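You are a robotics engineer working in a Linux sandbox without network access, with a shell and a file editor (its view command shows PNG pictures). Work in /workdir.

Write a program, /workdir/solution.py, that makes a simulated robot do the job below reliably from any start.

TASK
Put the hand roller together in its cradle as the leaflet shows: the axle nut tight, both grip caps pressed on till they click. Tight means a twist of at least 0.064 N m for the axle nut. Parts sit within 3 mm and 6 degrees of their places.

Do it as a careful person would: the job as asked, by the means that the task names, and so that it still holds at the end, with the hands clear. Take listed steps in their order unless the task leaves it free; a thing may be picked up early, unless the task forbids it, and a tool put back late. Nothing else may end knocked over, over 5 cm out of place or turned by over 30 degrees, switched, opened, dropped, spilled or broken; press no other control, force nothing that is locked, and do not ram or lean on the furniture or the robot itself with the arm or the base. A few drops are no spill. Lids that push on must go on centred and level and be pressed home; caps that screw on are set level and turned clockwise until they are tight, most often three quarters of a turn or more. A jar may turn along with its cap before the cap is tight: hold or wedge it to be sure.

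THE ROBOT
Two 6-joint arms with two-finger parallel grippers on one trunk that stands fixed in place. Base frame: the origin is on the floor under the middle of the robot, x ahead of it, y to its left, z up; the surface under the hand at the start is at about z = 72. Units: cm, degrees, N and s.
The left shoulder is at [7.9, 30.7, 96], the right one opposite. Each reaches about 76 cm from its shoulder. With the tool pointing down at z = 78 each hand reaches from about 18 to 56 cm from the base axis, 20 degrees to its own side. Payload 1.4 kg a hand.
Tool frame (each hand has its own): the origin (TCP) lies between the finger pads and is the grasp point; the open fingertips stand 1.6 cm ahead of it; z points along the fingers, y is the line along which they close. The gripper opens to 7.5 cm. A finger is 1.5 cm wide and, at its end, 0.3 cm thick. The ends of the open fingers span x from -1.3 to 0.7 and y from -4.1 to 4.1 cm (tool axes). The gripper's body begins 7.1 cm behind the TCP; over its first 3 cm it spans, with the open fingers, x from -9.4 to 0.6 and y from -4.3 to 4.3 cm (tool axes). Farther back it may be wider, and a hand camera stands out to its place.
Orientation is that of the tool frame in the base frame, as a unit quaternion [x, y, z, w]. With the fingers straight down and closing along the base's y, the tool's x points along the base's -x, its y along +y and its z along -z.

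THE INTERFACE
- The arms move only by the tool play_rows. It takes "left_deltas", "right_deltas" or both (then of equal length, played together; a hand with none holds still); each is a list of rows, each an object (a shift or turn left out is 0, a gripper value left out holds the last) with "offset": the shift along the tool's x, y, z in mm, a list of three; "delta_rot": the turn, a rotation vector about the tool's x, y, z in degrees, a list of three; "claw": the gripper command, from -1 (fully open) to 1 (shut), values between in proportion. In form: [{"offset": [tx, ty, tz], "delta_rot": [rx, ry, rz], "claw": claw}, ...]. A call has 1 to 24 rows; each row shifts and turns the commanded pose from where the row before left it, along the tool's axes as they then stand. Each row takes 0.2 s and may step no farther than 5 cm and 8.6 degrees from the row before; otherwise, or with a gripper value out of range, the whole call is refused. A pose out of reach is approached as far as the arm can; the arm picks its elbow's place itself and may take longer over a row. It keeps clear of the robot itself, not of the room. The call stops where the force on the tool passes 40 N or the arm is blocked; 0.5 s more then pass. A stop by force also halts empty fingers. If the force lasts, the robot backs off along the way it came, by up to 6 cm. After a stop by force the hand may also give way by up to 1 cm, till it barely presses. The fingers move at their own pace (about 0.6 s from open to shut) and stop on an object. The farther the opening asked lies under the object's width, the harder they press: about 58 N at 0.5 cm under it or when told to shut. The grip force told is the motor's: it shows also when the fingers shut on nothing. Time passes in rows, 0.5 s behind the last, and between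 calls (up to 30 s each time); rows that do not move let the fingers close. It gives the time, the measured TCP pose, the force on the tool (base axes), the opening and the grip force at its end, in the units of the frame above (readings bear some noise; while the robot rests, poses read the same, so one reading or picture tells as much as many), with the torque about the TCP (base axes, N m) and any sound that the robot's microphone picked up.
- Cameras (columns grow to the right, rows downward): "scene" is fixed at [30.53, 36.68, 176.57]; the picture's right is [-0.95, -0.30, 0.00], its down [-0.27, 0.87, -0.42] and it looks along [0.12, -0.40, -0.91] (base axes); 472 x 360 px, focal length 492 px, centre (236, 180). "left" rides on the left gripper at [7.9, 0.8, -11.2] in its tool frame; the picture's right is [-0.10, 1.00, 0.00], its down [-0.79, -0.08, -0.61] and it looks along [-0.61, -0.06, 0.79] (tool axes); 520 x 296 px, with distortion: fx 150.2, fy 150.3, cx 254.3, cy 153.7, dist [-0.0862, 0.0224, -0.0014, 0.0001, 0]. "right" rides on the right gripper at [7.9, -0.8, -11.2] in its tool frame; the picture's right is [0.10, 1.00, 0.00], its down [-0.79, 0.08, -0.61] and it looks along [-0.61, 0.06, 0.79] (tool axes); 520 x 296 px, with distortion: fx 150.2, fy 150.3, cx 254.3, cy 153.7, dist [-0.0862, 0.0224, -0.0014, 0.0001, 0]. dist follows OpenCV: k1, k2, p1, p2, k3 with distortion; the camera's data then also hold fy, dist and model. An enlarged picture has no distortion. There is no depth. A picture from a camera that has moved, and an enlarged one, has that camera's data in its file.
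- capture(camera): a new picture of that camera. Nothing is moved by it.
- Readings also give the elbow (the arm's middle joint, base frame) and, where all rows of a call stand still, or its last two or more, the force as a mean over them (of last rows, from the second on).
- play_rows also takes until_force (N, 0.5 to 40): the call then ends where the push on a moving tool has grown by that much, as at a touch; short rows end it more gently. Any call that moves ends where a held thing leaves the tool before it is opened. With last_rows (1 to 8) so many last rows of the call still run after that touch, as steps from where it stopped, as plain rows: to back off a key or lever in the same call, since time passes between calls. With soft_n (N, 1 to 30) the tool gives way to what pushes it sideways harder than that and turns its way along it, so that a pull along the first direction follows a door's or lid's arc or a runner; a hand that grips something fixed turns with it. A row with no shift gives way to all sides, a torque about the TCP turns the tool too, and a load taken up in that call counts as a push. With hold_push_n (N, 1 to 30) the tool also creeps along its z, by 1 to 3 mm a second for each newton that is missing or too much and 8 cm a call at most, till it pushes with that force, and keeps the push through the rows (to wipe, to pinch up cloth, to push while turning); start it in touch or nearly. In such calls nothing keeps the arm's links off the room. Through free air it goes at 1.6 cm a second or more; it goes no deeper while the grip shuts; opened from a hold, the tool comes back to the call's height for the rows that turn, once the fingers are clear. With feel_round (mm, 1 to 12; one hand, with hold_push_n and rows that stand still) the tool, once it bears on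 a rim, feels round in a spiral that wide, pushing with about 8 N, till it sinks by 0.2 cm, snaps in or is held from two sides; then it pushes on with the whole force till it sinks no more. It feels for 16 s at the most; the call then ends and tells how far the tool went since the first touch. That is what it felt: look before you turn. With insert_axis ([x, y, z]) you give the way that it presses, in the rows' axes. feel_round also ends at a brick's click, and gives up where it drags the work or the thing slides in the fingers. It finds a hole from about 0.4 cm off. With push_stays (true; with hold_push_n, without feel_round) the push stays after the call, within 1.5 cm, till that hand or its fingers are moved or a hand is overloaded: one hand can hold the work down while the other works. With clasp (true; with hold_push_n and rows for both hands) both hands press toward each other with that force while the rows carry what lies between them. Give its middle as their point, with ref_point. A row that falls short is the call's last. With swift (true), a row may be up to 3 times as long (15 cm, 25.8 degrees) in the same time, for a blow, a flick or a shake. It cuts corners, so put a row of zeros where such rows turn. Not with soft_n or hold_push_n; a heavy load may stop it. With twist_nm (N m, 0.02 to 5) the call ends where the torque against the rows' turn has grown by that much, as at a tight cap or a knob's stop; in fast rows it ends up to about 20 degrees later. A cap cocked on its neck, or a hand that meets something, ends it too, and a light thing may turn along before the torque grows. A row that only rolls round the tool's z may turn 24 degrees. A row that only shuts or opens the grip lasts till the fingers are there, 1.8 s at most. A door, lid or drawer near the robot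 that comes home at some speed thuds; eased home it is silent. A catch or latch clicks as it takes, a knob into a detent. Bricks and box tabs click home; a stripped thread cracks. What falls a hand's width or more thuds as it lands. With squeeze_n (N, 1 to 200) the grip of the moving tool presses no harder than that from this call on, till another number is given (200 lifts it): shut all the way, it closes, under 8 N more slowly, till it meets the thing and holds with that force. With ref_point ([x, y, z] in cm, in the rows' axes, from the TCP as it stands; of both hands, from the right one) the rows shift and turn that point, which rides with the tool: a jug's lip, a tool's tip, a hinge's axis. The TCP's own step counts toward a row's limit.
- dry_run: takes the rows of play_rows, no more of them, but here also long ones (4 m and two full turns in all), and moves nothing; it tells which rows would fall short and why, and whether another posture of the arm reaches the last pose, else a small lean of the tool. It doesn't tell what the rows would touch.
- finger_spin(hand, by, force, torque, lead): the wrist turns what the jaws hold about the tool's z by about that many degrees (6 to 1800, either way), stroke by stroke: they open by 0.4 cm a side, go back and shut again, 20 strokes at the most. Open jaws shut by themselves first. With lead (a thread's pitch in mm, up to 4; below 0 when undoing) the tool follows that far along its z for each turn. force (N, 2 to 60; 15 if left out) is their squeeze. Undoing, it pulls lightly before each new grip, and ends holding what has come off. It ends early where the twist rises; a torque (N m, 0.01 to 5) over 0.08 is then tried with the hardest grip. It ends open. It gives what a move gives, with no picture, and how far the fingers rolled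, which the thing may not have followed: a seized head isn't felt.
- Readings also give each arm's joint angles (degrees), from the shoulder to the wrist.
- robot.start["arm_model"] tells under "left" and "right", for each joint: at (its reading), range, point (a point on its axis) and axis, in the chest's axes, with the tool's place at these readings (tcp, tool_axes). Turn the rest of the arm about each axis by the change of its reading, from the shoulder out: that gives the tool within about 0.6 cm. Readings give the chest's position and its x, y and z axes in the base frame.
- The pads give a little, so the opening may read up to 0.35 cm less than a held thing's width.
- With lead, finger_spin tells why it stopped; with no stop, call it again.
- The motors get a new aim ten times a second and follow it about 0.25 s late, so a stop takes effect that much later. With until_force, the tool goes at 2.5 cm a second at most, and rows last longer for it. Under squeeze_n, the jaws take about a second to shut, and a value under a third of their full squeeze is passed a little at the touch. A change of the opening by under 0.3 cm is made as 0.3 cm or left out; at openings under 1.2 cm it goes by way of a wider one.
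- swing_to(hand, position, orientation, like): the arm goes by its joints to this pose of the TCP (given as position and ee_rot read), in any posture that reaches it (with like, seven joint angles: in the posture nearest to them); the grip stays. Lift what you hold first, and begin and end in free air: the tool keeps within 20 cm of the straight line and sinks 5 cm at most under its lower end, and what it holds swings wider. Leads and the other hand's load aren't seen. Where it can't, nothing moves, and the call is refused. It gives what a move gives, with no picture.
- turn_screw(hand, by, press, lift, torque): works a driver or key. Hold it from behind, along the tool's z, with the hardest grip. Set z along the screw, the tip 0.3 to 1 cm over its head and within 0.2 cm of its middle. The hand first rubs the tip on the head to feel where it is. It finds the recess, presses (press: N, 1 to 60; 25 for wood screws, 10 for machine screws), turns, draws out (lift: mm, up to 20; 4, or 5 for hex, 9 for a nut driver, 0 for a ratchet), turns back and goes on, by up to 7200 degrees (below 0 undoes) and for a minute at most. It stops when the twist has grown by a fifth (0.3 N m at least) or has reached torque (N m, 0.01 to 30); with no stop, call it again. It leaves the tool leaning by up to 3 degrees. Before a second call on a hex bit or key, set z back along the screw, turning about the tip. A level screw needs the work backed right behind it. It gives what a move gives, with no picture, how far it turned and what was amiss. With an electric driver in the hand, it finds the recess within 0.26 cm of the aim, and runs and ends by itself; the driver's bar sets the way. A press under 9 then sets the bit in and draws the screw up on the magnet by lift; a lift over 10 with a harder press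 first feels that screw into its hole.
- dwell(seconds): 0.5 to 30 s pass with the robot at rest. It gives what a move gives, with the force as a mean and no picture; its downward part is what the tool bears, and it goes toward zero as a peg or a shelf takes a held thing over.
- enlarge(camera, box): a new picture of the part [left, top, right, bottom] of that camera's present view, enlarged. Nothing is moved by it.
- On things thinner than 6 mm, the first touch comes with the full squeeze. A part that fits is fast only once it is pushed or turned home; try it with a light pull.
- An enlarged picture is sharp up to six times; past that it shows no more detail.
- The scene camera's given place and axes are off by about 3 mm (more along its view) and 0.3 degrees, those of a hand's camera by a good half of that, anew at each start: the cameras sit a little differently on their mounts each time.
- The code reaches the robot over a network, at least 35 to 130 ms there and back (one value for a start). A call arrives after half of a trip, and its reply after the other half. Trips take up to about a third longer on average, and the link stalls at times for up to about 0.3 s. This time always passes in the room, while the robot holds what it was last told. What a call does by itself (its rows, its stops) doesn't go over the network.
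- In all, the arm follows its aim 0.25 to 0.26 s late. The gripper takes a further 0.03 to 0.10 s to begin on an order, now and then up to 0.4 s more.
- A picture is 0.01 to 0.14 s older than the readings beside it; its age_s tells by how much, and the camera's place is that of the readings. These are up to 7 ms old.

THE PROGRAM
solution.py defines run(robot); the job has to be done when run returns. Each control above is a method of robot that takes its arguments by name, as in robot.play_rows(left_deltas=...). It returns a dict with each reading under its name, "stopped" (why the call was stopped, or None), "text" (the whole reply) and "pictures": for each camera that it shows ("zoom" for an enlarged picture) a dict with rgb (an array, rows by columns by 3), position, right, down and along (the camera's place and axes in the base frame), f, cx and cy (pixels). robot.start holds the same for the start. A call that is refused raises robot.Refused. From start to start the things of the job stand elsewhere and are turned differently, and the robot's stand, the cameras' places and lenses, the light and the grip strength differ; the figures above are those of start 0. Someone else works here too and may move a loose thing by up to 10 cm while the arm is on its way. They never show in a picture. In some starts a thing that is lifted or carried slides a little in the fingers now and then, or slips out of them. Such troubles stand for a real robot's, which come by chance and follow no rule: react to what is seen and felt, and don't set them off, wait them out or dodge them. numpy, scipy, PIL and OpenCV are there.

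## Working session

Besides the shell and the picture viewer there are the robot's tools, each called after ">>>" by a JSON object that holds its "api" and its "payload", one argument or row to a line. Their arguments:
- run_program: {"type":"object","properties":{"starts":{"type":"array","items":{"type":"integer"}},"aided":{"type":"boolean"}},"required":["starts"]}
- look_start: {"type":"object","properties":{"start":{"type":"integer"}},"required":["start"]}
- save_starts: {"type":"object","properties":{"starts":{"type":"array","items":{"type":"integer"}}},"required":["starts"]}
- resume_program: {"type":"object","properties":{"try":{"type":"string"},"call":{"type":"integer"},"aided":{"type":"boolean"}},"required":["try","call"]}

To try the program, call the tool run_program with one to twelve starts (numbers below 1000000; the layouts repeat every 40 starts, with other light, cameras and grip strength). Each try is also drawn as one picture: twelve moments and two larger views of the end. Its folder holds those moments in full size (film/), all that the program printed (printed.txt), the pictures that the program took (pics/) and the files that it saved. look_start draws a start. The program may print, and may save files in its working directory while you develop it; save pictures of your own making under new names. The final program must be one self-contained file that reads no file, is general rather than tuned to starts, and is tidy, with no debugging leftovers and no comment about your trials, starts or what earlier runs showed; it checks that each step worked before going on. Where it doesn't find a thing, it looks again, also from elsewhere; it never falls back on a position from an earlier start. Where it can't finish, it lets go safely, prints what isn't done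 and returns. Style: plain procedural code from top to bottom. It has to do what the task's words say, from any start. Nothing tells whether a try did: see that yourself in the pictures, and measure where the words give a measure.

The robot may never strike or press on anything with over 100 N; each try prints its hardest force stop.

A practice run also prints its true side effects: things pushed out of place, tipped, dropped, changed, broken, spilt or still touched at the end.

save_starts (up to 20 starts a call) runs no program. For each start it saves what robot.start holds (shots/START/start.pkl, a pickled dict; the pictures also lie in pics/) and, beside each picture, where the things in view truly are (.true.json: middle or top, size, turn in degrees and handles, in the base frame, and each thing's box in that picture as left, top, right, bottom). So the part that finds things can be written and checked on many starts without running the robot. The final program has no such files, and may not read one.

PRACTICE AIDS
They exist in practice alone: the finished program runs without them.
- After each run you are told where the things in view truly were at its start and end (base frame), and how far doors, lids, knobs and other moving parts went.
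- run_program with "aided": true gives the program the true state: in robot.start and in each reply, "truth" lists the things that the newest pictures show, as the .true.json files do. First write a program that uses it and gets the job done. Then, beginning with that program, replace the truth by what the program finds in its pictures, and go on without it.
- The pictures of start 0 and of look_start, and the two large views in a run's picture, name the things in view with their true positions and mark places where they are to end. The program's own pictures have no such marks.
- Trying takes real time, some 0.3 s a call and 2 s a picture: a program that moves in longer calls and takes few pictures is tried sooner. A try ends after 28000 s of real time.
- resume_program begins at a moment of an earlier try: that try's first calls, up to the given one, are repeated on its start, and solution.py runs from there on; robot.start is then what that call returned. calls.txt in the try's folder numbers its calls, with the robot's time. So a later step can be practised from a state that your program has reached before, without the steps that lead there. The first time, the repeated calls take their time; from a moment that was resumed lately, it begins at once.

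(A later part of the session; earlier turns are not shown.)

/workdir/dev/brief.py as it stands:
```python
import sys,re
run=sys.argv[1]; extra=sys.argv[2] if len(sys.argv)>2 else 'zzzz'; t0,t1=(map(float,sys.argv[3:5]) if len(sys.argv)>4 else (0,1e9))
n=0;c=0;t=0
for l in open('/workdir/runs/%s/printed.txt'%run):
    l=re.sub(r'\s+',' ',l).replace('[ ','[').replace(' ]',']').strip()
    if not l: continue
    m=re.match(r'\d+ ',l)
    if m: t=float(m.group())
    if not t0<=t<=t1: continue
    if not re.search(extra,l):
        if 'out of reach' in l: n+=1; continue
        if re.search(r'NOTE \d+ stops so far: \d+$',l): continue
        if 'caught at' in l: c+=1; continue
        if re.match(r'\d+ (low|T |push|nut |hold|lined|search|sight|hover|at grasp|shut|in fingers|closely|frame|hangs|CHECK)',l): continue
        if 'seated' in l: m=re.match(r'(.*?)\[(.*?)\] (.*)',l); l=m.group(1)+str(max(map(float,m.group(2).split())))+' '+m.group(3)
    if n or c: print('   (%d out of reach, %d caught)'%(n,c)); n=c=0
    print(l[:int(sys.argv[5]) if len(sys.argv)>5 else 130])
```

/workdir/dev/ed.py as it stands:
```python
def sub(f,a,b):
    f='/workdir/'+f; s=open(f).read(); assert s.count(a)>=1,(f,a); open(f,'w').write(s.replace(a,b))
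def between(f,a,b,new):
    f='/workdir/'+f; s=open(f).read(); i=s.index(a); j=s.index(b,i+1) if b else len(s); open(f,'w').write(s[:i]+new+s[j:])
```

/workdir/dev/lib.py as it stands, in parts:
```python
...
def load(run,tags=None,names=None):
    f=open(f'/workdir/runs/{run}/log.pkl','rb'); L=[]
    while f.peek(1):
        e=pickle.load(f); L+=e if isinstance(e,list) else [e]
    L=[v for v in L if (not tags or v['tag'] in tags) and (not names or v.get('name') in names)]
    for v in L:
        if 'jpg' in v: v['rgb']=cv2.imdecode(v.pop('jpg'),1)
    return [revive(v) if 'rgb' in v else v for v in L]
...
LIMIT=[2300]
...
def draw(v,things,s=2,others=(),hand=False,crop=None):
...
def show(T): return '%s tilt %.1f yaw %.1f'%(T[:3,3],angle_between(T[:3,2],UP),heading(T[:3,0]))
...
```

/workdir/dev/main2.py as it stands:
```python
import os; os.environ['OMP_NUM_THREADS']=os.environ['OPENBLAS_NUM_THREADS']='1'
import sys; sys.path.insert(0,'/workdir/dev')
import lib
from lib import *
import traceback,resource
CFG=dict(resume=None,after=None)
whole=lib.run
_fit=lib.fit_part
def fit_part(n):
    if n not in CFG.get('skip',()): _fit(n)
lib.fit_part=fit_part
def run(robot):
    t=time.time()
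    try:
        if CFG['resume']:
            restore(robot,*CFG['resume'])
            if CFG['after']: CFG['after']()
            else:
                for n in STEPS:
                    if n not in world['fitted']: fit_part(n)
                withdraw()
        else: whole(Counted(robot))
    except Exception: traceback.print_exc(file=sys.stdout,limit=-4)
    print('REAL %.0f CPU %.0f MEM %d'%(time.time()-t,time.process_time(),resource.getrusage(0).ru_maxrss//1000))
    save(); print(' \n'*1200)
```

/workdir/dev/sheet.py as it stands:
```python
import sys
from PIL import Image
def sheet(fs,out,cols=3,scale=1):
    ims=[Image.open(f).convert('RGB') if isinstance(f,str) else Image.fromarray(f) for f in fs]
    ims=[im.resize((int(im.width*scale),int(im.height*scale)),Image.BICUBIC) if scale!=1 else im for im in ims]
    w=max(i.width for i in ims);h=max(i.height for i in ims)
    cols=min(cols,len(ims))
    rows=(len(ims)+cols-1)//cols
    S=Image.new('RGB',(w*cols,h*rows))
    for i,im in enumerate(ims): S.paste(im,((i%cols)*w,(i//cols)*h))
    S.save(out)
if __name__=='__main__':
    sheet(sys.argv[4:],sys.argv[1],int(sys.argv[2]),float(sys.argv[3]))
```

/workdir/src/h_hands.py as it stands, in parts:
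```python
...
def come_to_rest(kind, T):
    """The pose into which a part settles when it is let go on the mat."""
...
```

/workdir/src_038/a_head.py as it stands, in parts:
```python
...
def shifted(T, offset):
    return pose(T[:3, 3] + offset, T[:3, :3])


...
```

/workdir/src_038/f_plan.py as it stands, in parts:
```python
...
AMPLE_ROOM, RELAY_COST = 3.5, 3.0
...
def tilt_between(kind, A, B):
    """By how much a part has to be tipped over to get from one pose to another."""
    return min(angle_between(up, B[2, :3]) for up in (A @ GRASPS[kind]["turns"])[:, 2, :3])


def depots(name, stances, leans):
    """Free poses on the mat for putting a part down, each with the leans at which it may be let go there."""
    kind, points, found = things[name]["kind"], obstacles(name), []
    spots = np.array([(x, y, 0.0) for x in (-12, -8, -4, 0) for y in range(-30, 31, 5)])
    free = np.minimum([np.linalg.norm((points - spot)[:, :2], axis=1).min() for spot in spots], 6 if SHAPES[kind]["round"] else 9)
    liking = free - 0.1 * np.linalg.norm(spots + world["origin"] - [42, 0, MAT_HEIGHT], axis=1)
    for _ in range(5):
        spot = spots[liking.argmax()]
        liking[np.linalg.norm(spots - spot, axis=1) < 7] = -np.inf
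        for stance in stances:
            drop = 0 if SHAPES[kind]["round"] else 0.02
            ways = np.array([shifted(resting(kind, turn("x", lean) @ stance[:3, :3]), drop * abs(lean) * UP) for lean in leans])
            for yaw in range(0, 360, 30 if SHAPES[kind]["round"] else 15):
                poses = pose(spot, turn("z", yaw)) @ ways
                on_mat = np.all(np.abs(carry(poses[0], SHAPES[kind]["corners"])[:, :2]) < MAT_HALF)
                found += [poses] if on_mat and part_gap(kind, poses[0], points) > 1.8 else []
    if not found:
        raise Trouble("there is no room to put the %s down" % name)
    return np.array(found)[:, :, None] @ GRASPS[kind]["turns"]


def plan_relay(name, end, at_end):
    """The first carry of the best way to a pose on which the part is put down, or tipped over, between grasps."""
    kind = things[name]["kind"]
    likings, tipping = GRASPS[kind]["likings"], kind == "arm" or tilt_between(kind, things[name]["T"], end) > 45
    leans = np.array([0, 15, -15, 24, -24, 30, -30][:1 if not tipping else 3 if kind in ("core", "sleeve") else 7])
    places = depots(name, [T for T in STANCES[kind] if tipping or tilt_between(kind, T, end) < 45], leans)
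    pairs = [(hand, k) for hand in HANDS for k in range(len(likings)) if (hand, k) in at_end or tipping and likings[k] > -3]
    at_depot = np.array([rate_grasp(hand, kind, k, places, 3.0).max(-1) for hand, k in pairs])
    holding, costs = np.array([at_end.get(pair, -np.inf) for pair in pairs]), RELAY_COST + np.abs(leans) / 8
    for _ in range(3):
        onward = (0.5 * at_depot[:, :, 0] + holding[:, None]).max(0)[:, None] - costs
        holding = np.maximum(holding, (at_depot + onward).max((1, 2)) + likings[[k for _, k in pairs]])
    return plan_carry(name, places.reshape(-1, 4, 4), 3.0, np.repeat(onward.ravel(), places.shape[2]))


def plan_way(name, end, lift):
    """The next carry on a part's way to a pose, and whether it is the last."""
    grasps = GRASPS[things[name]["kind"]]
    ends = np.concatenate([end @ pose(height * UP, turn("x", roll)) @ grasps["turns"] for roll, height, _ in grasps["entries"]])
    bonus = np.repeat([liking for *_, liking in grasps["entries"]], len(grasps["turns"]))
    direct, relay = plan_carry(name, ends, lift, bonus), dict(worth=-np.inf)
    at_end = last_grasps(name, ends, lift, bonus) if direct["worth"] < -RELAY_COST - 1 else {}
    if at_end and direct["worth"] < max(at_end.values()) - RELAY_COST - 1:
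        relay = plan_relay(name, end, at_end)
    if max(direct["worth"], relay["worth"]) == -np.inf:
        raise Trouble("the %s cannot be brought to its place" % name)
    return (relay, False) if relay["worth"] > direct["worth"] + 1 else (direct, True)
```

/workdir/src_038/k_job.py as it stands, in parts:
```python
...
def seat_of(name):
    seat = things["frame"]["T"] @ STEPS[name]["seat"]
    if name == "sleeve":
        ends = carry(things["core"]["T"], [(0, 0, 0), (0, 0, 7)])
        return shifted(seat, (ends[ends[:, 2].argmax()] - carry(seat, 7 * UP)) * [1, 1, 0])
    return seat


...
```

```bash
cd /workdir/dev; cat > t_plan.py <<'E'
from lib import *
import pickle
def short(T): return 'z%s y%s p%s'%(T[:3,2],T[:3,1],T[:3,3])
def load_state(run,n):
    w,a,t=pickle.load(open('/workdir/runs/%s/state_%d.pkl'%(run,n),'rb'))
    world.clear(); things.clear(); world.update(w); arms.update(a); things.update(t); world['reply']={}
def chain_plan(n,hops=5):
    st=STEPS[n]
    for hop in range(hops):
        t=time.time()
        try: p,last=plan_way(n,shifted(seat_of(n),st['stop']*UP),st['gates'][0][0]+1.6-st['stop'])
        except Trouble as e: print(' ',n,'NONE %.1fs'%(time.time()-t)); return False
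        print(' ',n,'%.1fs'%(time.time()-t),p['hand'],'%.1f'%p['worth'],p['key'][2],show(p['end']),'' if last else 'RELAY',flush=True)
        if last: return True
        things[n]['T']=come_to_rest(things[n]['kind'],p['end'])
if __name__=='__main__':
    run,n,clean=sys.argv[1],int(sys.argv[2]),int(sys.argv[3])
    load_state(run,n)
    print({k:show(t['T']) for k,t in things.items()})
    if clean:
        for k in ('lower bush','core','sleeve','upper bush'): things[k]=dict(kind=STEPS[k]['kind'],T=things['frame']['T']@STEPS[k]['seat'])
    chain_plan('arm')
E
(for a in "038_start3 137 0" "038_start3 137 1" "038_start6 324 0" "038_start6 324 1"; do (python3 t_plan.py $a > /tmp/o_$(echo $a | tr ' ' _).txt 2>&1 &) ; done; sleep 75; tail -n 8 /tmp/o_038*); nproc
```

```text
==> /tmp/o_038_start3_137_0.txt <==
{'frame': '[ 5.58  5.99 -0.01] tilt 0.4 yaw -90.4', 'fixtures': '[0. 0. 0.] tilt 0.0 yaw 0.0', 'sleeve': '[-2.72 -4.32 -0.01] tilt 0.1 yaw -0.2', 'core': '[-3.31 19.2  -0.01] tilt 0.2 yaw 1.0', 'grip': '[ 5.48 -5.19  3.43] tilt 0.2 yaw -89.5', 'arm': '[-15.13  -2.53   0.  ] tilt 0.0 yaw 94.0', 'lower bush': '[-6.12 31.99 -0.01] tilt 0.2 yaw 0.5', 'upper bush': '[ 3.49 23.99  1.49] tilt 179.8 yaw 4.2', 'nut': '[-11.05 -13.23  -0.03] tilt 2.3 yaw -1.9', 'near cap': '[-7.24 -3.11  0.02] tilt 1.2 yaw -8.0', 'far cap': '[-13.24 -20.41   0.03] tilt 2.0 yaw 5.7'}
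  arm NONE 1.8s

==> /tmp/o_038_start3_137_1.txt <==
{'frame': '[ 5.58  5.99 -0.01] tilt 0.4 yaw -90.4', 'fixtures': '[0. 0. 0.] tilt 0.0 yaw 0.0', 'sleeve': '[-2.72 -4.32 -0.01] tilt 0.1 yaw -0.2', 'core': '[-3.31 19.2  -0.01] tilt 0.2 yaw 1.0', 'grip': '[ 5.48 -5.19  3.43] tilt 0.2 yaw -89.5', 'arm': '[-15.13  -2.53   0.  ] tilt 0.0 yaw 94.0', 'lower bush': '[-6.12 31.99 -0.01] tilt 0.2 yaw 0.5', 'upper bush': '[ 3.49 23.99  1.49] tilt 179.8 yaw 4.2', 'nut': '[-11.05 -13.23  -0.03] tilt 2.3 yaw -1.9', 'near cap': '[-7.24 -3.11  0.02] tilt 1.2 yaw -8.0', 'far cap': '[-13.24 -20.41   0.03] tilt 2.0 yaw 5.7'}
  arm 5.8s left -7.9 280 [-6.85 19.08  1.28] tilt 62.3 yaw 120.0 RELAY
  arm 0.4s left -1.6 518 [5.53 6.   6.69] tilt 0.4 yaw -90.4 

==> /tmp/o_038_start6_324_0.txt <==
{'frame': '[5.5  6.03 0.03] tilt 0.1 yaw -89.9', 'fixtures': '[0. 0. 0.] tilt 0.0 yaw 0.0', 'sleeve': '[-11.63  27.61   0.  ] tilt 0.1 yaw -2.1', 'core': '[-13.79  18.3    0.  ] tilt 0.4 yaw 0.3', 'grip': '[ 5.52 -5.21  3.42] tilt 0.1 yaw -90.2', 'arm': '[ 3.46 16.95 -0.  ] tilt 0.0 yaw -165.0', 'lower bush': '[-5.21 31.59 -0.01] tilt 0.5 yaw 0.9', 'upper bush': '[ 3.49 23.99  1.49] tilt 179.3 yaw -1.0', 'nut': '[ -5.92 -12.23  -0.04] tilt 1.9 yaw -2.8', 'near cap': '[2.07 4.48 0.01] tilt 0.1 yaw 10.3', 'far cap': '[ -9.02 -18.43   0.01] tilt 0.9 yaw -8.8'}
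  arm 4.6s left -12.1 301 [ 3.44 16.99 -0.  ] tilt 0.0 yaw -165.0 RELAY
  arm 2.8s left -12.1 301 [ 3.44 16.99 -0.  ] tilt 0.0 yaw -165.0 RELAY
  arm 2.5s left -12.1 301 [ 3.44 16.99 -0.  ] tilt 0.0 yaw -165.0 RELAY
  arm 2.5s left -12.1 301 [ 3.44 16.99 -0.  ] tilt 0.0 yaw -165.0 RELAY
  arm 2.5s left -12.1 301 [ 3.44 16.99 -0.  ] tilt 0.0 yaw -165.0 RELAY

==> /tmp/o_038_start6_324_1.txt <==
{'frame': '[5.5  6.03 0.03] tilt 0.1 yaw -89.9', 'fixtures': '[0. 0. 0.] tilt 0.0 yaw 0.0', 'sleeve': '[-11.63  27.61   0.  ] tilt 0.1 yaw -2.1', 'core': '[-13.79  18.3    0.  ] tilt 0.4 yaw 0.3', 'grip': '[ 5.52 -5.21  3.42] tilt 0.1 yaw -90.2', 'arm': '[ 3.46 16.95 -0.  ] tilt 0.0 yaw -165.0', 'lower bush': '[-5.21 31.59 -0.01] tilt 0.5 yaw 0.9', 'upper bush': '[ 3.49 23.99  1.49] tilt 179.3 yaw -1.0', 'nut': '[ -5.92 -12.23  -0.04] tilt 1.9 yaw -2.8', 'near cap': '[2.07 4.48 0.01] tilt 0.1 yaw 10.3', 'far cap': '[ -9.02 -18.43   0.01] tilt 0.9 yaw -8.8'}
  arm 4.9s left -8.1 301 [ 3.83 24.46  1.28] tilt 62.3 yaw 165.0 RELAY
  arm 0.5s left -1.3 517 [5.49 6.02 6.73] tilt 0.1 yaw -89.9 
2
```

```bash
cd /workdir; python3 - <<'E'
import sys; sys.path.insert(0,'dev')
from ed import *
sub('src/f_plan.py','''    liking = free - 0.1 * np.linalg.norm(spots + world["origin"] - [42, 0, MAT_HEIGHT], axis=1)
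''','''    liking = free - 0.1 * np.linalg.norm(spots + world["origin"] - [42, 0, MAT_HEIGHT], axis=1)
    liking += world["dice"].uniform(0, 1 + variety, len(spots))
''')
sub('src/f_plan.py','def depots(name, stances, leans):','def depots(name, stances, leans, variety=0):')
sub('src/f_plan.py','def plan_relay(name, end, at_end):','def plan_relay(name, end, at_end, variety):')
sub('src/f_plan.py','tilt_between(kind, T, end) < 45], leans)','tilt_between(kind, T, end) < 45], leans, variety)')
sub('src/f_plan.py','''    if at_end and direct["worth"] < max(at_end.values()) - RELAY_COST - 1:
        relay = plan_relay(name, end, at_end)
''','''    hope = max([-np.inf, *at_end.values()]) - RELAY_COST - 1
    for variety in range(0, 10, 2):
        if direct["worth"] < hope and relay["worth"] < hope - 5 - variety / 3:
            relay = max(relay, plan_relay(name, end, at_end, variety), key=lambda plan: plan["worth"])
''')
E
cd dev; for a in "038_start3 137 0"  "038_start6 324 0" ; do (python3 t_plan.py $a > /tmp/o_$(echo $a | tr ' ' _).txt 2>&1 &) ; done; sleep 70; tail -n 5 /tmp/o_038*_0.txt | grep -v frame
```

```text
==> /tmp/o_038_start3_137_0.txt <==
  arm NONE 0.8s

==> /tmp/o_038_start6_324_0.txt <==
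  arm 6.1s left -12.1 301 [ 3.44 16.99 -0.  ] tilt 0.0 yaw -165.0 RELAY
  arm 5.9s left -10.0 315 [-2.93  9.04  1.35] tilt 56.3 yaw 120.0 RELAY
  arm 0.4s left -1.5 517 [5.49 6.02 6.73] tilt 0.1 yaw -89.9 
```

```bash
cd /workdir; cat > solution.py <<'E'
import sys; sys.path.insert(0,'/workdir/dev')
from main2 import *
LIMIT[0]=3000
E
```

```text
(no output)
```

>>> {"api": "run_program", "payload": {
  "starts": [3,6,8,9,2,4,5,12]
}}

```text
start 3: the program ran to its end; ended at 2308 s after 1998 calls; force stops 0; side effects: none; picture: runs/039_start3/film.png
truly, at the start (base frame, cm): nylon bush middle [51.4, 35.0, 73.3], turned 179.0 degrees; roller core middle [54.2, 22.2, 76.1], turned -168.0 degrees; rubber sleeve middle [54.8, -1.3, 76.1], turned -109.0 degrees; nylon bush middle [61.0, 27.0, 73.3], turned 90.0 degrees; wooden grip middle [52.6, -32.4, 73.7], turned 135.0 degrees; side arm middle [41.8, 8.2, 74.3], turned 94.0 degrees; axle nut middle [46.5, -10.2, 73.1], turned 50.0 degrees
truly, at the end (base frame, cm): nylon bush middle [63.1, 8.9, 73.6], turned 140.0 degrees; rubber sleeve middle [63.1, 8.9, 77.1], turned -96.0 degrees; nylon bush middle [63.1, 8.9, 80.5], turned 86.0 degrees; wooden grip middle [63.0, -2.2, 77.1], turned -90.0 degrees; side arm middle [63.0, 1.2, 79.9], turned -91.0 degrees; axle nut middle [63.1, 8.9, 82.2], turned 88.0 degrees; grip cap middle [63.0, 1.1, 79.2], turned 43.0 degrees; grip cap middle [63.0, -5.7, 79.2], turned 129.0 degrees
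   0.3 ]
The roller is together, its nut tight and both caps clicked on.
REAL 4575 CPU 102 MEM 355

start 6: the program ran to its end; ended at 1785 s after 1365 calls; force stops 0; side effects: none; picture: runs/039_start6/film.png
truly, at the start (base frame, cm): nylon bush middle [52.3, 29.6, 73.3], turned -148.0 degrees; roller core middle [43.7, 16.3, 76.1], turned 12.0 degrees; rubber sleeve middle [45.9, 25.6, 76.1], turned -5.0 degrees; nylon bush middle [61.0, 22.0, 73.3], turned 90.0 degrees; wooden grip middle [40.3, -16.5, 73.6], turned 99.0 degrees; side arm middle [48.2, -0.9, 75.1], turned 135.0 degrees; axle nut middle [51.6, -14.2, 73.1], turned -26.0 degrees
truly, at the end (base frame, cm): roller core middle [63.0, 3.9, 77.1], turned 16.0 degrees; rubber sleeve middle [63.1, 4.0, 77.1], turned -14.0 degrees; nylon bush middle [63.0, 3.9, 80.5], turned 88.0 degrees; wooden grip middle [63.0, -7.2, 77.1], turned 90.0 degrees; side arm middle [63.0, -3.8, 79.9], turned -90.0 degrees; axle nut middle [63.0, 3.9, 82.2], turned 4.0 degrees; grip cap middle [63.0, -3.9, 79.2], turned -59.0 degrees; grip cap middle [63.1, -10.7, 79.2], turned 100.0 degrees
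.03 0.24]
The roller is together, its nut tight and both caps clicked on.
REAL 3524 CPU 95 MEM 353

start 8: the program ran to its end; ended at 2008 s after 1580 calls; force stops 0; side effects: none; picture: runs/039_start8/film.png
truly, at the start (base frame, cm): nylon bush middle [59.6, -21.6, 73.3], turned -117.0 degrees; roller core middle [55.2, 27.2, 76.1], turned -179.0 degrees; rubber sleeve middle [55.9, 11.3, 76.1], turned 177.0 degrees; wooden grip middle [45.1, -21.9, 73.7], turned -30.0 degrees; side arm middle [50.1, -6.8, 75.1], turned 13.0 degrees; axle nut middle [40.4, 8.2, 72.9], turned -49.0 degrees; grip cap middle [49.2, -38.9, 73.2], turned 65.0 degrees; grip cap middle [54.1, -17.5, 73.2], turned -165.0 degrees; project board middle [57.5, -7.0, 74.3], turned -90.0 degrees; roller frame middle [63.0, -8.7, 77.7], turned -90.0 degrees
truly, at the end (base frame, cm): nylon bush middle [63.0, -1.0, 73.6], turned -107.0 degrees; roller core middle [63.1, -1.0, 77.1], turned 156.0 degrees; rubber sleeve middle [63.1, -1.0, 77.1], turned 164.0 degrees; nylon bush middle [63.1, -1.0, 80.5], turned 75.0 degrees; wooden grip middle [63.1, -12.2, 77.1], turned 91.0 degrees; side arm middle [63.1, -8.7, 79.9], turned -90.0 degrees; axle nut middle [63.0, -1.0, 82.2], turned -173.0 degrees; grip cap middle [63.1, -15.6, 79.2], turned -153.0 degrees
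01  0.12]
The roller is together, its nut tight and both caps clicked on.
REAL 4110 CPU 91 MEM 356

start 9: the program ran to its end; ended at 2008 s after 1693 calls; force stops 0; side effects: none; picture: runs/039_start9/film.png
truly, at the start (base frame, cm): nylon bush middle [43.1, 13.8, 73.3], turned 16.0 degrees; roller core middle [43.9, 8.6, 76.1], turned 133.0 degrees; rubber sleeve middle [44.8, -1.1, 76.1], turned -47.0 degrees; nylon bush middle [61.0, 22.0, 73.3], turned 90.0 degrees; wooden grip middle [58.7, -35.7, 73.7], turned -30.0 degrees; side arm middle [53.2, -3.2, 74.5], turned -110.0 degrees; axle nut middle [50.2, -37.0, 73.1], turned 177.0 degrees; grip cap middle [43.0, -29.0, 73.2], turned -45.0 degrees; grip cap middle [46.5, -24.7, 73.2], turned 88.0 degrees
truly, at the end (base frame, cm): nylon bush middle [63.0, 4.0, 73.6], turned 7.0 degrees; roller core middle [63.0, 4.0, 77.1], turned 145.0 degrees; rubber sleeve middle [63.0, 4.0, 77.1], turned -35.0 degrees; nylon bush middle [63.0, 4.0, 80.5], turned 87.0 degrees; wooden grip middle [63.1, -7.2, 77.1], turned 91.0 degrees; side arm middle [63.0, -3.8, 79.9], turned -90.0 degrees; axle nut middle [63.0, 4.0, 82.2], turned -57.0 degrees; grip cap middle [63.1, -10.6, 79.2], turned -36.0 degrees; grip cap middle [63.1, -3.8, 79.2], turned 92.0 degrees
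1  0.15]
The roller is together, its nut tight and both caps clicked on.
REAL 3783 CPU 127 MEM 356

start 2: the program ran to its end; ended at 1631 s after 1157 calls; force stops 0; side effects: none; picture: runs/039_start2/film.png
truly, at the start (base frame, cm): nylon bush middle [23.6, 23.3, 73.3], turned -141.0 degrees; roller core middle [27.6, 1.0, 76.1], turned -138.0 degrees; rubber sleeve middle [26.1, 15.2, 76.1], turned -99.0 degrees; nylon bush middle [41.0, 27.0, 73.3], turned 90.0 degrees; wooden grip middle [35.7, 8.9, 73.7], turned 143.0 degrees; side arm middle [39.4, 37.2, 74.3], turned 35.0 degrees; axle nut middle [21.3, -12.4, 73.1], turned 157.0 degrees; grip cap middle [37.6, -11.6, 73.2], turned 136.0 degrees; grip cap middle [35.9, -19.2, 73.2], turned 135.0 degrees; roller frame middle [43.0, 1.3, 77.7], turned -90.0 degrees; project board middle [37.5, 3.0, 74.3], turned -90.0 degrees; hand roller leaflet middle [70.5, 10.2, 85.3], turned -100.0 degrees
truly, at the end (base frame, cm): nylon bush middle [43.0, 9.1, 73.6], turned 117.0 degrees; roller core middle [43.0, 9.1, 77.1], turned -45.0 degrees; rubber sleeve middle [43.0, 9.2, 77.1], turned -34.0 degrees; nylon bush middle [43.0, 9.1, 80.5], turned 76.0 degrees; wooden grip middle [43.0, -2.1, 77.1], turned 90.0 degrees; side arm middle [43.0, 1.4, 79.9], turned -90.0 degrees; axle nut middle [43.0, 9.1, 82.2], turned -152.0 degrees; grip cap middle [43.0, 1.3, 79.2], turned -90.0 degrees; grip cap middle [43.0, -5.5, 79.2], turned 146.0 degrees
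03 0.04]
The roller is together, its nut tight and both caps clicked on.
REAL 2871 CPU 165 MEM 382

start 4: the program ran to its end; ended at 1307 s after 1034 calls; force stops 0; side effects: none; picture: runs/039_start4/film.png
truly, at the start (base frame, cm): nylon bush middle [50.9, 24.4, 73.3], turned 94.0 degrees; roller core middle [49.3, 45.1, 76.1], turned -128.0 degrees; rubber sleeve middle [45.5, 28.8, 76.1], turned -174.0 degrees; nylon bush middle [51.0, 37.0, 73.3], turned 90.0 degrees; wooden grip middle [49.2, -17.4, 73.7], turned -32.0 degrees; side arm middle [39.4, 15.7, 74.9], turned 39.0 degrees; axle nut middle [49.4, 18.5, 73.1], turned -99.0 degrees; grip cap middle [48.8, 3.1, 73.2], turned 9.0 degrees; grip cap middle [34.1, -9.5, 73.2], turned 38.0 degrees; project board middle [47.5, 13.0, 74.3], turned -90.0 degrees; roller frame middle [53.0, 11.3, 77.7], turned -90.0 degrees
truly, at the end (base frame, cm): nylon bush middle [53.1, 19.0, 73.6], turned 120.0 degrees; roller core middle [53.1, 19.0, 77.1], turned -156.0 degrees; rubber sleeve middle [53.1, 19.0, 77.1], turned -175.0 degrees; nylon bush middle [53.1, 19.0, 80.5], turned -29.0 degrees; wooden grip middle [53.1, 7.9, 77.1], turned -90.0 degrees; side arm middle [53.0, 11.4, 79.9], turned -90.0 degrees; axle nut middle [53.1, 19.0, 82.2], turned -123.0 degrees; grip cap middle [53.1, 4.4, 79.2], turned 10.0 degrees; grip cap middle [53.1, 11.2, 79.2], turned -108.0 degrees; project board middle [47.5, 13.0, 74.3], turned -90.0 degrees; roller frame middle [53.1, 11.3, 77.7], turned -90.0 degrees
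01  0.1 ]
The roller is together, its nut tight and both caps clicked on.
REAL 2522 CPU 84 MEM 353

start 5: the program ran to its end; ended at 1328 s after 973 calls; force stops 0; side effects: none; picture: runs/039_start5/film.png
truly, at the start (base frame, cm): nylon bush middle [34.5, 6.3, 73.3], turned 73.0 degrees; roller core middle [39.1, 19.3, 76.1], turned 86.0 degrees; rubber sleeve middle [30.1, 36.4, 76.1], turned 29.0 degrees; nylon bush middle [41.0, 27.0, 73.3], turned 90.0 degrees; wooden grip middle [25.0, -15.3, 73.7], turned -68.0 degrees; side arm middle [30.4, 17.8, 74.3], turned -126.0 degrees; axle nut middle [41.2, -31.7, 73.1], turned -38.0 degrees; grip cap middle [30.1, -29.0, 73.2], turned -38.0 degrees; grip cap middle [37.1, -24.8, 73.2], turned -19.0 degrees; roller frame middle [43.0, 1.3, 77.7], turned -90.0 degrees; project board middle [37.5, 3.0, 74.3], turned -90.0 degrees; hand roller leaflet middle [69.7, 0.4, 85.3], turned -85.0 degrees
truly, at the end (base frame, cm): nylon bush middle [43.0, 9.1, 73.6], turned 74.0 degrees; roller core middle [43.1, 9.1, 77.1], turned -16.0 degrees; rubber sleeve middle [43.0, 9.2, 77.1], turned -104.0 degrees; nylon bush middle [43.1, 9.1, 80.5], turned 61.0 degrees; wooden grip middle [43.0, -2.1, 77.1], turned 90.0 degrees; side arm middle [43.0, 1.4, 79.9], turned -90.0 degrees; axle nut middle [43.1, 9.0, 82.2], turned 12.0 degrees; grip cap middle [43.0, -5.6, 79.2], turned -12.0 degrees; grip cap middle [43.0, 1.2, 79.2], turned -58.0 degrees
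01  0.08]
The roller is together, its nut tight and both caps clicked on.
REAL 2514 CPU 79 MEM 354

start 12: the program ran to its end; ended at 1338 s after 1050 calls; force stops 0; side effects: none; picture: runs/039_start12/film.png
truly, at the start (base frame, cm): nylon bush middle [51.3, 26.0, 73.3], turned -37.0 degrees; roller core middle [45.5, 31.3, 76.1], turned -170.0 degrees; rubber sleeve middle [38.0, 6.2, 76.1], turned -142.0 degrees; nylon bush middle [56.0, 27.0, 73.3], turned 90.0 degrees; wooden grip middle [40.5, -16.5, 73.7], turned 86.0 degrees; side arm middle [45.8, -1.4, 74.3], turned -16.0 degrees; axle nut middle [45.3, 5.0, 73.1], turned -149.0 degrees; grip cap middle [48.4, -14.7, 73.2], turned 143.0 degrees; grip cap middle [35.2, -18.9, 72.6], turned 157.0 degrees; project board middle [52.5, 3.0, 74.3], turned -90.0 degrees; roller frame middle [58.0, 1.3, 77.7], turned -90.0 degrees
truly, at the end (base frame, cm): nylon bush middle [61.3, -2.8, 73.6], turned -39.0 degrees; roller core middle [61.4, -2.8, 77.1], turned 175.0 degrees; rubber sleeve middle [61.4, -2.7, 77.1], turned -123.0 degrees; nylon bush middle [61.3, -2.8, 80.5], turned 81.0 degrees; wooden grip middle [61.9, -14.0, 77.1], turned 93.0 degrees; side arm middle [61.7, -10.5, 79.9], turned -88.0 degrees; axle nut middle [58.4, 9.1, 73.1], turned -122.0 degrees; grip cap middle [52.9, -27.0, 73.2], turned 146.0 degrees; grip cap middle [35.2, -18.9, 72.6], turned 157.0 degrees

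Giving up: the nut could not be fitted
Not done: nut, near cap, far cap
REAL 1493 CPU 179 MEM 354
```

```bash
cd /workdir; python3 dev/brief.py 039_start12 'CHECK|UNFIX|frame|seated' | cut -c1-190 | tail -70
```

```text
15 boot [52.56 3.1 72.6]
83 frame 0.79 [5.49 5.96 0.01] tilt 0.1 yaw -90.0
83 CHECKPOINT lower bush 53
99 PLAN lower bush True left -0.60 [0.48 -0.13 -0.87] [0.47 -0.17 -0.87] [5.49 5.96 2.71]
164 frame 0.73 [5.56 5.98 -0.01] tilt 0.4 yaw -90.2
164 seated lower bush [0.89 0.89 0.43 0.39 0.39 0.28 0.19 0.19 0.19 0.14] [-0.01 0.07 0.]
164 CHECKPOINT core 140
173 PLAN core True left -0.75 [0.61 -0.01 -0.79] [0.57 -0.21 -0.79] [5.53 6.02 8.09]
230 frame 0.74 [5.55 5.98 -0.02] tilt 0.3 yaw -90.2
230 seated core [0.94 0.94 0.37 0.32 0.26 0.23 0.26 0.31 0.28 0.] [-0.05 0.08 0.01]
230 CHECKPOINT sleeve 216
238 PLAN sleeve True left -0.75 [0.49 -0.36 -0.79] [0.58 -0.21 -0.79] [5.48 6.09 8.07]
300 frame 0.75 [5.55 5.99 -0.01] tilt 0.3 yaw -90.1
300 seated sleeve [0.75 0.79 0.35 0.29 0.27 0.27 0.25 0.26 0.25 0.] [-0.01 0.09 -0.03]
300 CHECKPOINT upper bush 299
308 PLAN upper bush True left -1.27 [0.5 -0.07 -0.87] [0.44 -0.25 -0.86] [5.51 6.02 8.79]
365 frame 0.71 [5.58 5.99 -0.02] tilt 0.4 yaw -90.4
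365 seated upper bush [0.89 0.89 0.89 0.89 0.22 0.32 0.18 0.16 0.16 0.16] [0.01 -0.02 0.37]
365 PRESS upper bush left [0.36 -0.13 -0.92] 20
411 frame 0.70 [5.61 5.96 -0.02] tilt 0.6 yaw -90.6
411 seated upper bush [0.88 0.88 0.37 0.3 0.31 0.17 0.18 0.19 0.19 0.19] [0.04 0.01 -0.]
411 CHECKPOINT grip 407
420 PLAN grip True right -6.70 [0.04 0.5 -0.87] [0.01 0.5 -0.87] [5.47 -5.22 3.53]
484 frame 0.72 [5.6 5.95 -0.03] tilt 0.4 yaw -90.5
484 seated grip [0.91 0.91 0.91 0.16 0.14 0.17 0.17 0.2 0.24 0.29] [0.05 0.03 0.01 0.02 0.03 -0.01]
484 CHECKPOINT arm 474
491 PLAN arm True left -4.36 [0.76 -0.22 -0.61] [-0. -0.8 -0.61] [5.56 5.97 6.67]
   (0 out of reach, 1 caught)
566 frame 0.73 [5.58 5.91 -0.] tilt 0.5 yaw -90.6
566 seated arm [0.84 0.5 0.37 0.28 0.26 0.27 0.15 0.16 0.1 0.] [0.06 0.04 0.02 0.03 0.05 -0.01 0.03 0.05 -0.03]
566 CHECKPOINT nut 565
576 PLAN nut True left -1.21 [0.43 0.25 -0.87] [0.47 -0.18 -0.86] [5.51 5.96 10.55]
Trying again: the nut has shifted too far in the fingers
618 CHECKPOINT nut 605
703 PLAN nut True left -0.99 [0.37 -0.33 -0.87] [0.47 -0.18 -0.86] [5.52 5.95 9.55]
Trying again: the nut is not where it was
723 CHECKPOINT nut 665
737 PLAN nut True left -1.14 [0.5 -0.35 -0.79] [0.6 -0.12 -0.79] [5.51 5.96 10.55]
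Trying again: the nut is not where it was
744 CHECKPOINT nut 680
757 PLAN nut True left -1.14 [0.49 -0.36 -0.79] [0.6 -0.12 -0.79] [5.52 5.95 9.55]
818 NOTE 760 heard: thud
830 frame 0.08 [5.62 5.82 -0.01] tilt 0.6 yaw -90.4
830 seated nut [0.06 0.05 0.07 0.06 0.03 0.03 0.04 0.07 0.11 0.] [-0.18 0.17 1.69]
Trying again: the nut is not tight
830 CHECKPOINT nut 776
838 frame 0.08 [5.65 5.85 0.01] tilt 0.3 yaw -90.6
838 seated nut [0.08 0.06 0.08 0.05 0.03 0.04 0.05 0.07 0.08 0.] [-0.12 0.12 1.62]
Trying again: the nut is nowhere to be seen
991 CHECKPOINT nut 867
1010 frame 0.07 [5.7 5.91 -0.03] tilt 0.4 yaw -90.7
1010 seated nut [0.07 0.08 0.11 0.1 0.09 0.1 0.11 0.09 0.1 0.] [0.03 -0.08 0.48]
Trying again: the nut is nowhere to be seen
1153 CHECKPOINT nut 956
1169 frame 0.05 [5.73 5.82 -0.03] tilt 0.7 yaw -90.7
1169 seated nut [0.06 0.07 0.07 0.05 0.04 0.02 0.05 0.08 0.07 0.] [-0.04 -0.15 1.44]
Trying again: the nut is nowhere to be seen
Giving up: the nut could not be fitted
Not done: nut, near cap, far cap
REAL 1493 CPU 179 MEM 354
```

View /workdir/runs/039_start12/film.png

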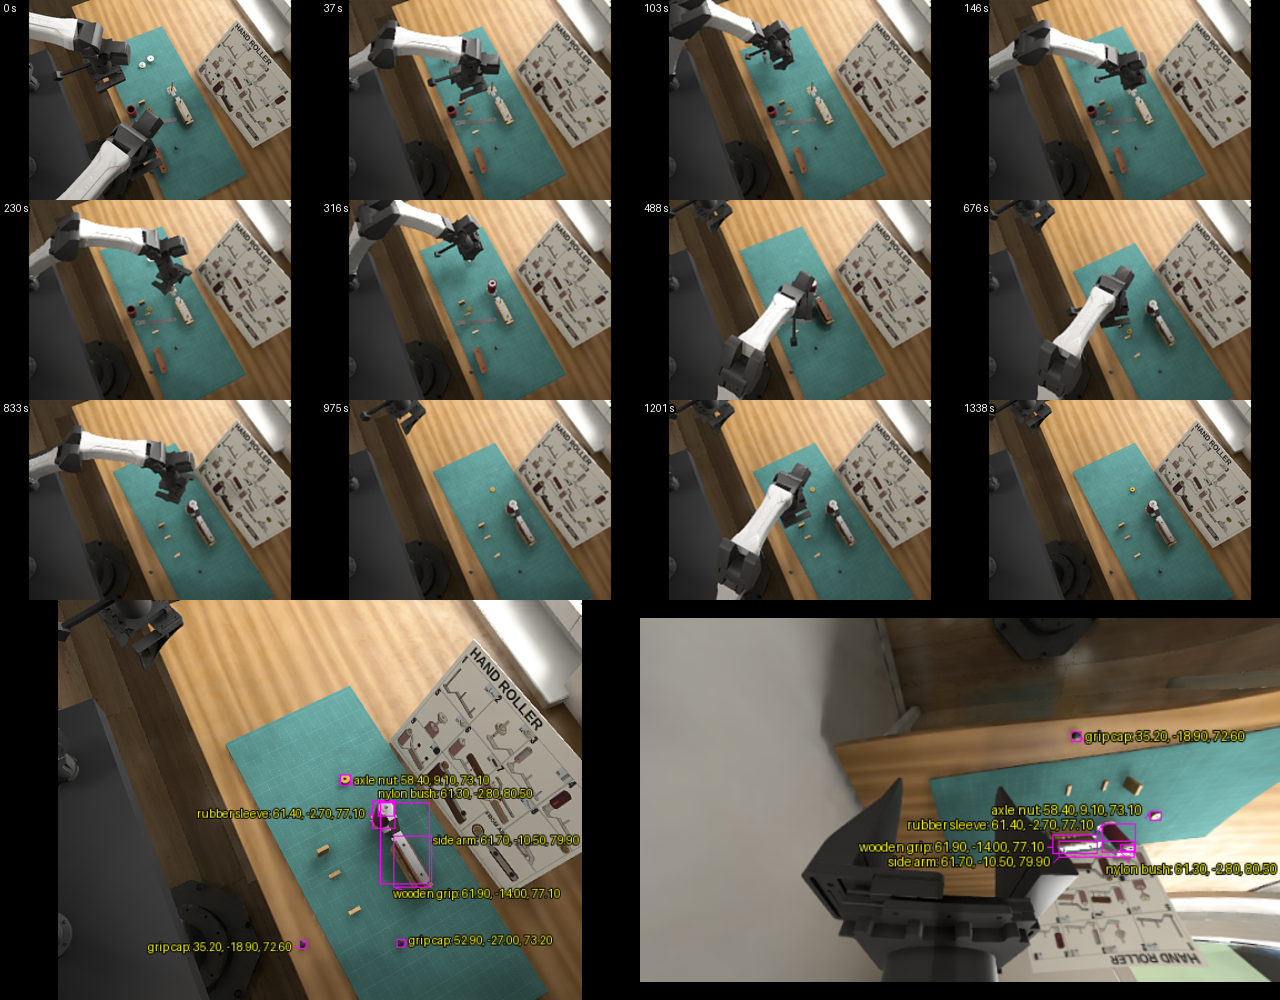

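```bash
cd /workdir; awk '$1>=560 && $1<=760' runs/039_start12/printed.txt | grep -v ' low ' | cut -c1-200 | head -60; ls runs/039_start12/film; tail -n 5 runs/039_start12/calls.txt | cut -c1-200
```

```text
  566 frame 0.73 [ 5.58  5.91 -0.  ] tilt 0.5 yaw -90.6
  566 seated arm [0.84 0.5  0.37 0.28 0.26 0.27 0.15 0.16 0.1  0.  ] [ 0.06  0.04  0.02  0.03  0.05 -0.01  0.03  0.05 -0.03]
  566 CHECKPOINT nut 565
  576 closely nut 0.77 [-7.21  1.98 -0.04] tilt 3.0 yaw -0.3 -> [-7.21  1.95  0.  ] tilt 0.0 yaw -0.3
  576 PLAN nut True left -1.21 [ 0.43  0.25 -0.87] [ 0.47 -0.18 -0.86] [ 5.51  5.96 10.55]
  587 hover nut 0.67 [ 0.15  0.5  -0.22 -0.04  0.2  -0.  ]
  613 at grasp [-0.04  0.26 -0.06  0.02  0.01  0.02] [-0.1  0.2 -2. ]
  616 shut 0.00 10.20 [ 1.2 -1.3 -0.2]
  616 in fingers 0.16 [-1.54 -1.09 -0.22 -0.    0.    0.  ] [ 0.01 -0.94  1.01]
  618 hold 7 0.14 [-0.55  0.05 -0.13] [ 0.04 -1.53 -0.03] 0.00
  618 CHECKPOINT nut 605
  642 closely nut -0.41 [-3.88 14.91  1.21] tilt 106.3 yaw -86.7 -> [-3.88 14.91  1.21] tilt 106.3 yaw -86.7
  642 search nut 0.38 [-20.9   14.95  -0.33] tilt 21.2 yaw 0.6
  691 search nut 0.85 [ -3.27 -10.01   0.  ] tilt 2.2 yaw -1.9
  691 search near cap 0.96 [ -0.1  -29.74  -0.02] tilt 0.4 yaw 6.5
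  691 search far cap 0.93 [-17.33 -20.81  -0.69] tilt 0.2 yaw -3.7
  703 closely nut 0.69 [ -3.25 -10.05  -0.01] tilt 3.3 yaw -12.0 -> [ -3.22 -10.05   0.  ] tilt 0.0 yaw -11.9
  703 PLAN nut True left -0.99 [ 0.37 -0.33 -0.87] [ 0.47 -0.18 -0.86] [5.52 5.95 9.55]
  723 hover nut 0.41 [-0.45  0.06 -0.01  0.06 -0.05 -0.  ]
  723 CHECKPOINT nut 665
  737 closely nut 0.73 [ -3.23 -10.05  -0.05] tilt 1.8 yaw -15.5 -> [ -3.24 -10.06   0.  ] tilt 0.0 yaw -15.5
  737 PLAN nut True left -1.14 [ 0.5  -0.35 -0.79] [ 0.6  -0.12 -0.79] [ 5.51  5.96 10.55]
  744 hover nut 0.41 [-0.32  0.64 -0.    0.07 -0.02  0.  ]
  744 CHECKPOINT nut 680
  757 closely nut 0.57 [ -3.24 -10.05  -0.04] tilt 1.8 yaw 3.9 -> [ -3.25 -10.04   0.  ] tilt 0.0 yaw 3.9
  757 PLAN nut True left -1.14 [ 0.49 -0.36 -0.79] [ 0.6  -0.12 -0.79] [5.52 5.95 9.55]
00_0s.png
01_37s.png
02_103s.png
03_146s.png
04_230s.png
05_316s.png
06_488s.png
07_676s.png
08_833s.png
09_975s.png
10_1201s.png
11_1338s.png
1046 1321.8 s play_rows
1047 1321.8 s enlarge
1048 1332.0 s dwell
1049 1333.1 s play_rows
1050 1337.5 s play_rows
```

```bash
cd /workdir/dev; python3 - <<'E'
from lib import *
L=load('039_start12',['end'])[0]
a=np.array(L['looks']); print(a[(a[:,0]>540)&(a[:,0]<780)])
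E
```

```text
[[543.9   -0.23   0.58  -0.14  -0.03   0.02   0.  ]
 [549.5    0.07   0.07   0.2   -0.05   0.06   0.11]
 [563.    -0.35   0.39  -0.09   0.18  -0.16  -0.03]
 [566.5    0.38   1.17  -1.45   0.37  -0.01   0.03]
 [572.6   -0.84   0.7   -0.24   0.32  -0.17   0.2 ]
 [575.8    0.07   1.03  -0.81   0.1    0.04   0.2 ]
 [586.9    0.83   5.    -1.19   0.8    0.07   0.26]
 [616.5   -8.02   8.57  -1.4    0.31  -0.05  -3.01]
 [626.2   -0.12   3.87   0.96  -0.04  -0.09  -2.79]
 [638.6   -1.44   4.41   0.58  -0.09  -0.04  -2.15]
 [642.    -1.6    2.15   0.66   0.06  -0.11  -2.32]
 [651.1    6.82  -0.45   0.72  -0.25  -0.78  -2.16]
 [654.     3.52   4.22   1.68   0.23  -1.16  -0.88]
 [656.9    1.7    4.18   1.36   0.18  -0.04  -2.19]
 [659.8    1.07  -0.71   1.31  -0.32   0.16  -2.14]
 [662.7   -5.1    1.67  -0.26  -0.03   0.08  -1.8 ]
 [665.5   -2.65   5.43  -0.11   0.27   0.04  -1.66]
 [676.7    8.62   8.65  -0.59  -0.23   0.03  -2.96]
 [679.8    6.32   1.18   0.04  -0.18   0.03  -2.06]
 [682.7   -0.71   2.04   0.97   0.11   0.09  -1.88]
 [685.2    0.29   5.54  -0.22  -0.08  -0.33  -1.96]
 [688.1   -5.17   5.3   -0.37   0.46   0.1   -1.71]
 [691.    -4.19   1.43   1.67   0.01   0.37  -1.75]
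 [700.1    4.27   3.33  -0.13  -0.41   0.03  -2.13]
 [703.2    4.25   1.24  -0.22  -0.31  -0.09  -1.83]
 [723.     6.72   5.1   -0.48   0.39  -0.03  -2.37]
 [733.8    4.61   4.8   -2.05   0.21  -0.12  -2.2 ]
 [737.     4.91   5.14  -0.99   0.02  -0.07  -1.94]
 [744.5    5.04   4.19  -1.08   0.38   0.15  -1.9 ]
 [753.6    4.11   4.36  -1.25   0.21  -0.18  -1.98]
 [757.     4.39   4.79  -0.56   0.03  -0.12  -2.01]
 [764.5    4.87   3.94  -0.96   0.14   0.09  -1.89]]
```

```bash
cd /workdir; sed -n 563,606p runs/039_start12/calls.txt | tr '\n' ';' | sed 's/play_rows/p/g'; echo; grep -h -B1 'at grasp' runs/039_start12/printed.txt | cut -c1-60 | awk '{print $1,$2,$3}' | tr '\n' ';'; ls runs/039_start12 runs/039_start12/pics | head -30; ls runs/039_start12/pics | wc -l
```

```text
563 566.7 s enlarge;564 566.8 s enlarge;565 566.8 s enlarge;566 572.6 s p;567 572.7 s enlarge;568 572.8 s enlarge;569 575.8 s p;570 575.9 s enlarge;571 576.0 s enlarge;572 585.5 s p;573 586.9 s p;574 587.0 s enlarge;575 587.1 s enlarge;576 588.5 s p;577 589.7 s p;578 590.8 s p;579 591.8 s p;580 592.7 s p;581 593.7 s p;582 594.6 s p;583 595.8 s p;584 596.8 s p;585 597.7 s p;586 599.5 s p;587 601.6 s p;588 603.6 s p;589 604.4 s p;590 605.1 s p;591 606.1 s p;592 606.8 s p;593 607.6 s p;594 608.3 s p;595 609.1 s p;596 609.9 s p;597 610.6 s p;598 611.5 s p;599 612.2 s p;600 613.0 s p;601 616.5 s p;602 616.6 s enlarge;603 617.0 s enlarge;604 618.4 s p;605 618.4 s enlarge;606 620.1 s dwell;
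105 hover lower;116 at grasp;--  ;178 hover core;184 at grasp;--  ;242 hover sleeve;247 at grasp;--  ;315 hover upper;330 at grasp;--  ;437 hover grip;441 at grasp;--  ;507 hover arm;514 at grasp;--  ;587 hover nut;613 at grasp;--  ;764 hover nut;784 at grasp;runs/039_start12:
calls.txt
film
film.png
log.pkl
pics
printed.txt
solution.py
state_140.pkl
state_216.pkl
state_299.pkl
state_407.pkl
state_474.pkl
state_53.pkl
state_565.pkl
state_605.pkl
state_665.pkl
state_680.pkl
state_776.pkl
state_867.pkl
state_956.pkl

runs/039_start12/pics:
000_left.json
000_left.png
000_right.json
000_right.png
000_scene.json
000_scene.png
003_zoom.json
790
```

```bash
cd /workdir/dev; python3 - <<'E'
from lib import *
L=load('039_start12',['hover','shut','closely'],['nut'])
print([(v['tag'],v['time']) for v in L])
L=[v for v in L if v['time']<760]
ims=[draw(v,[('nut',v['fit'])],1) for v in L[:12]]
rows=[np.hstack(ims[i:i+3]) for i in range(0,len(ims)//3*3,3)]
cv2.imwrite('/workdir/pics/a.png',np.vstack(rows)[...,::-1])
E
```

```text
[('closely', 575.8), ('closely', 575.8), ('hover', 586.9), ('shut', 616.5), ('closely', 642.0), ('closely', 642.0), ('closely', 703.2), ('closely', 703.2), ('hover', 723.0), ('closely', 737.0), ('closely', 737.0), ('hover', 744.5), ('closely', 757.0), ('closely', 757.0), ('hover', 764.5), ('shut', 786.5)]
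```

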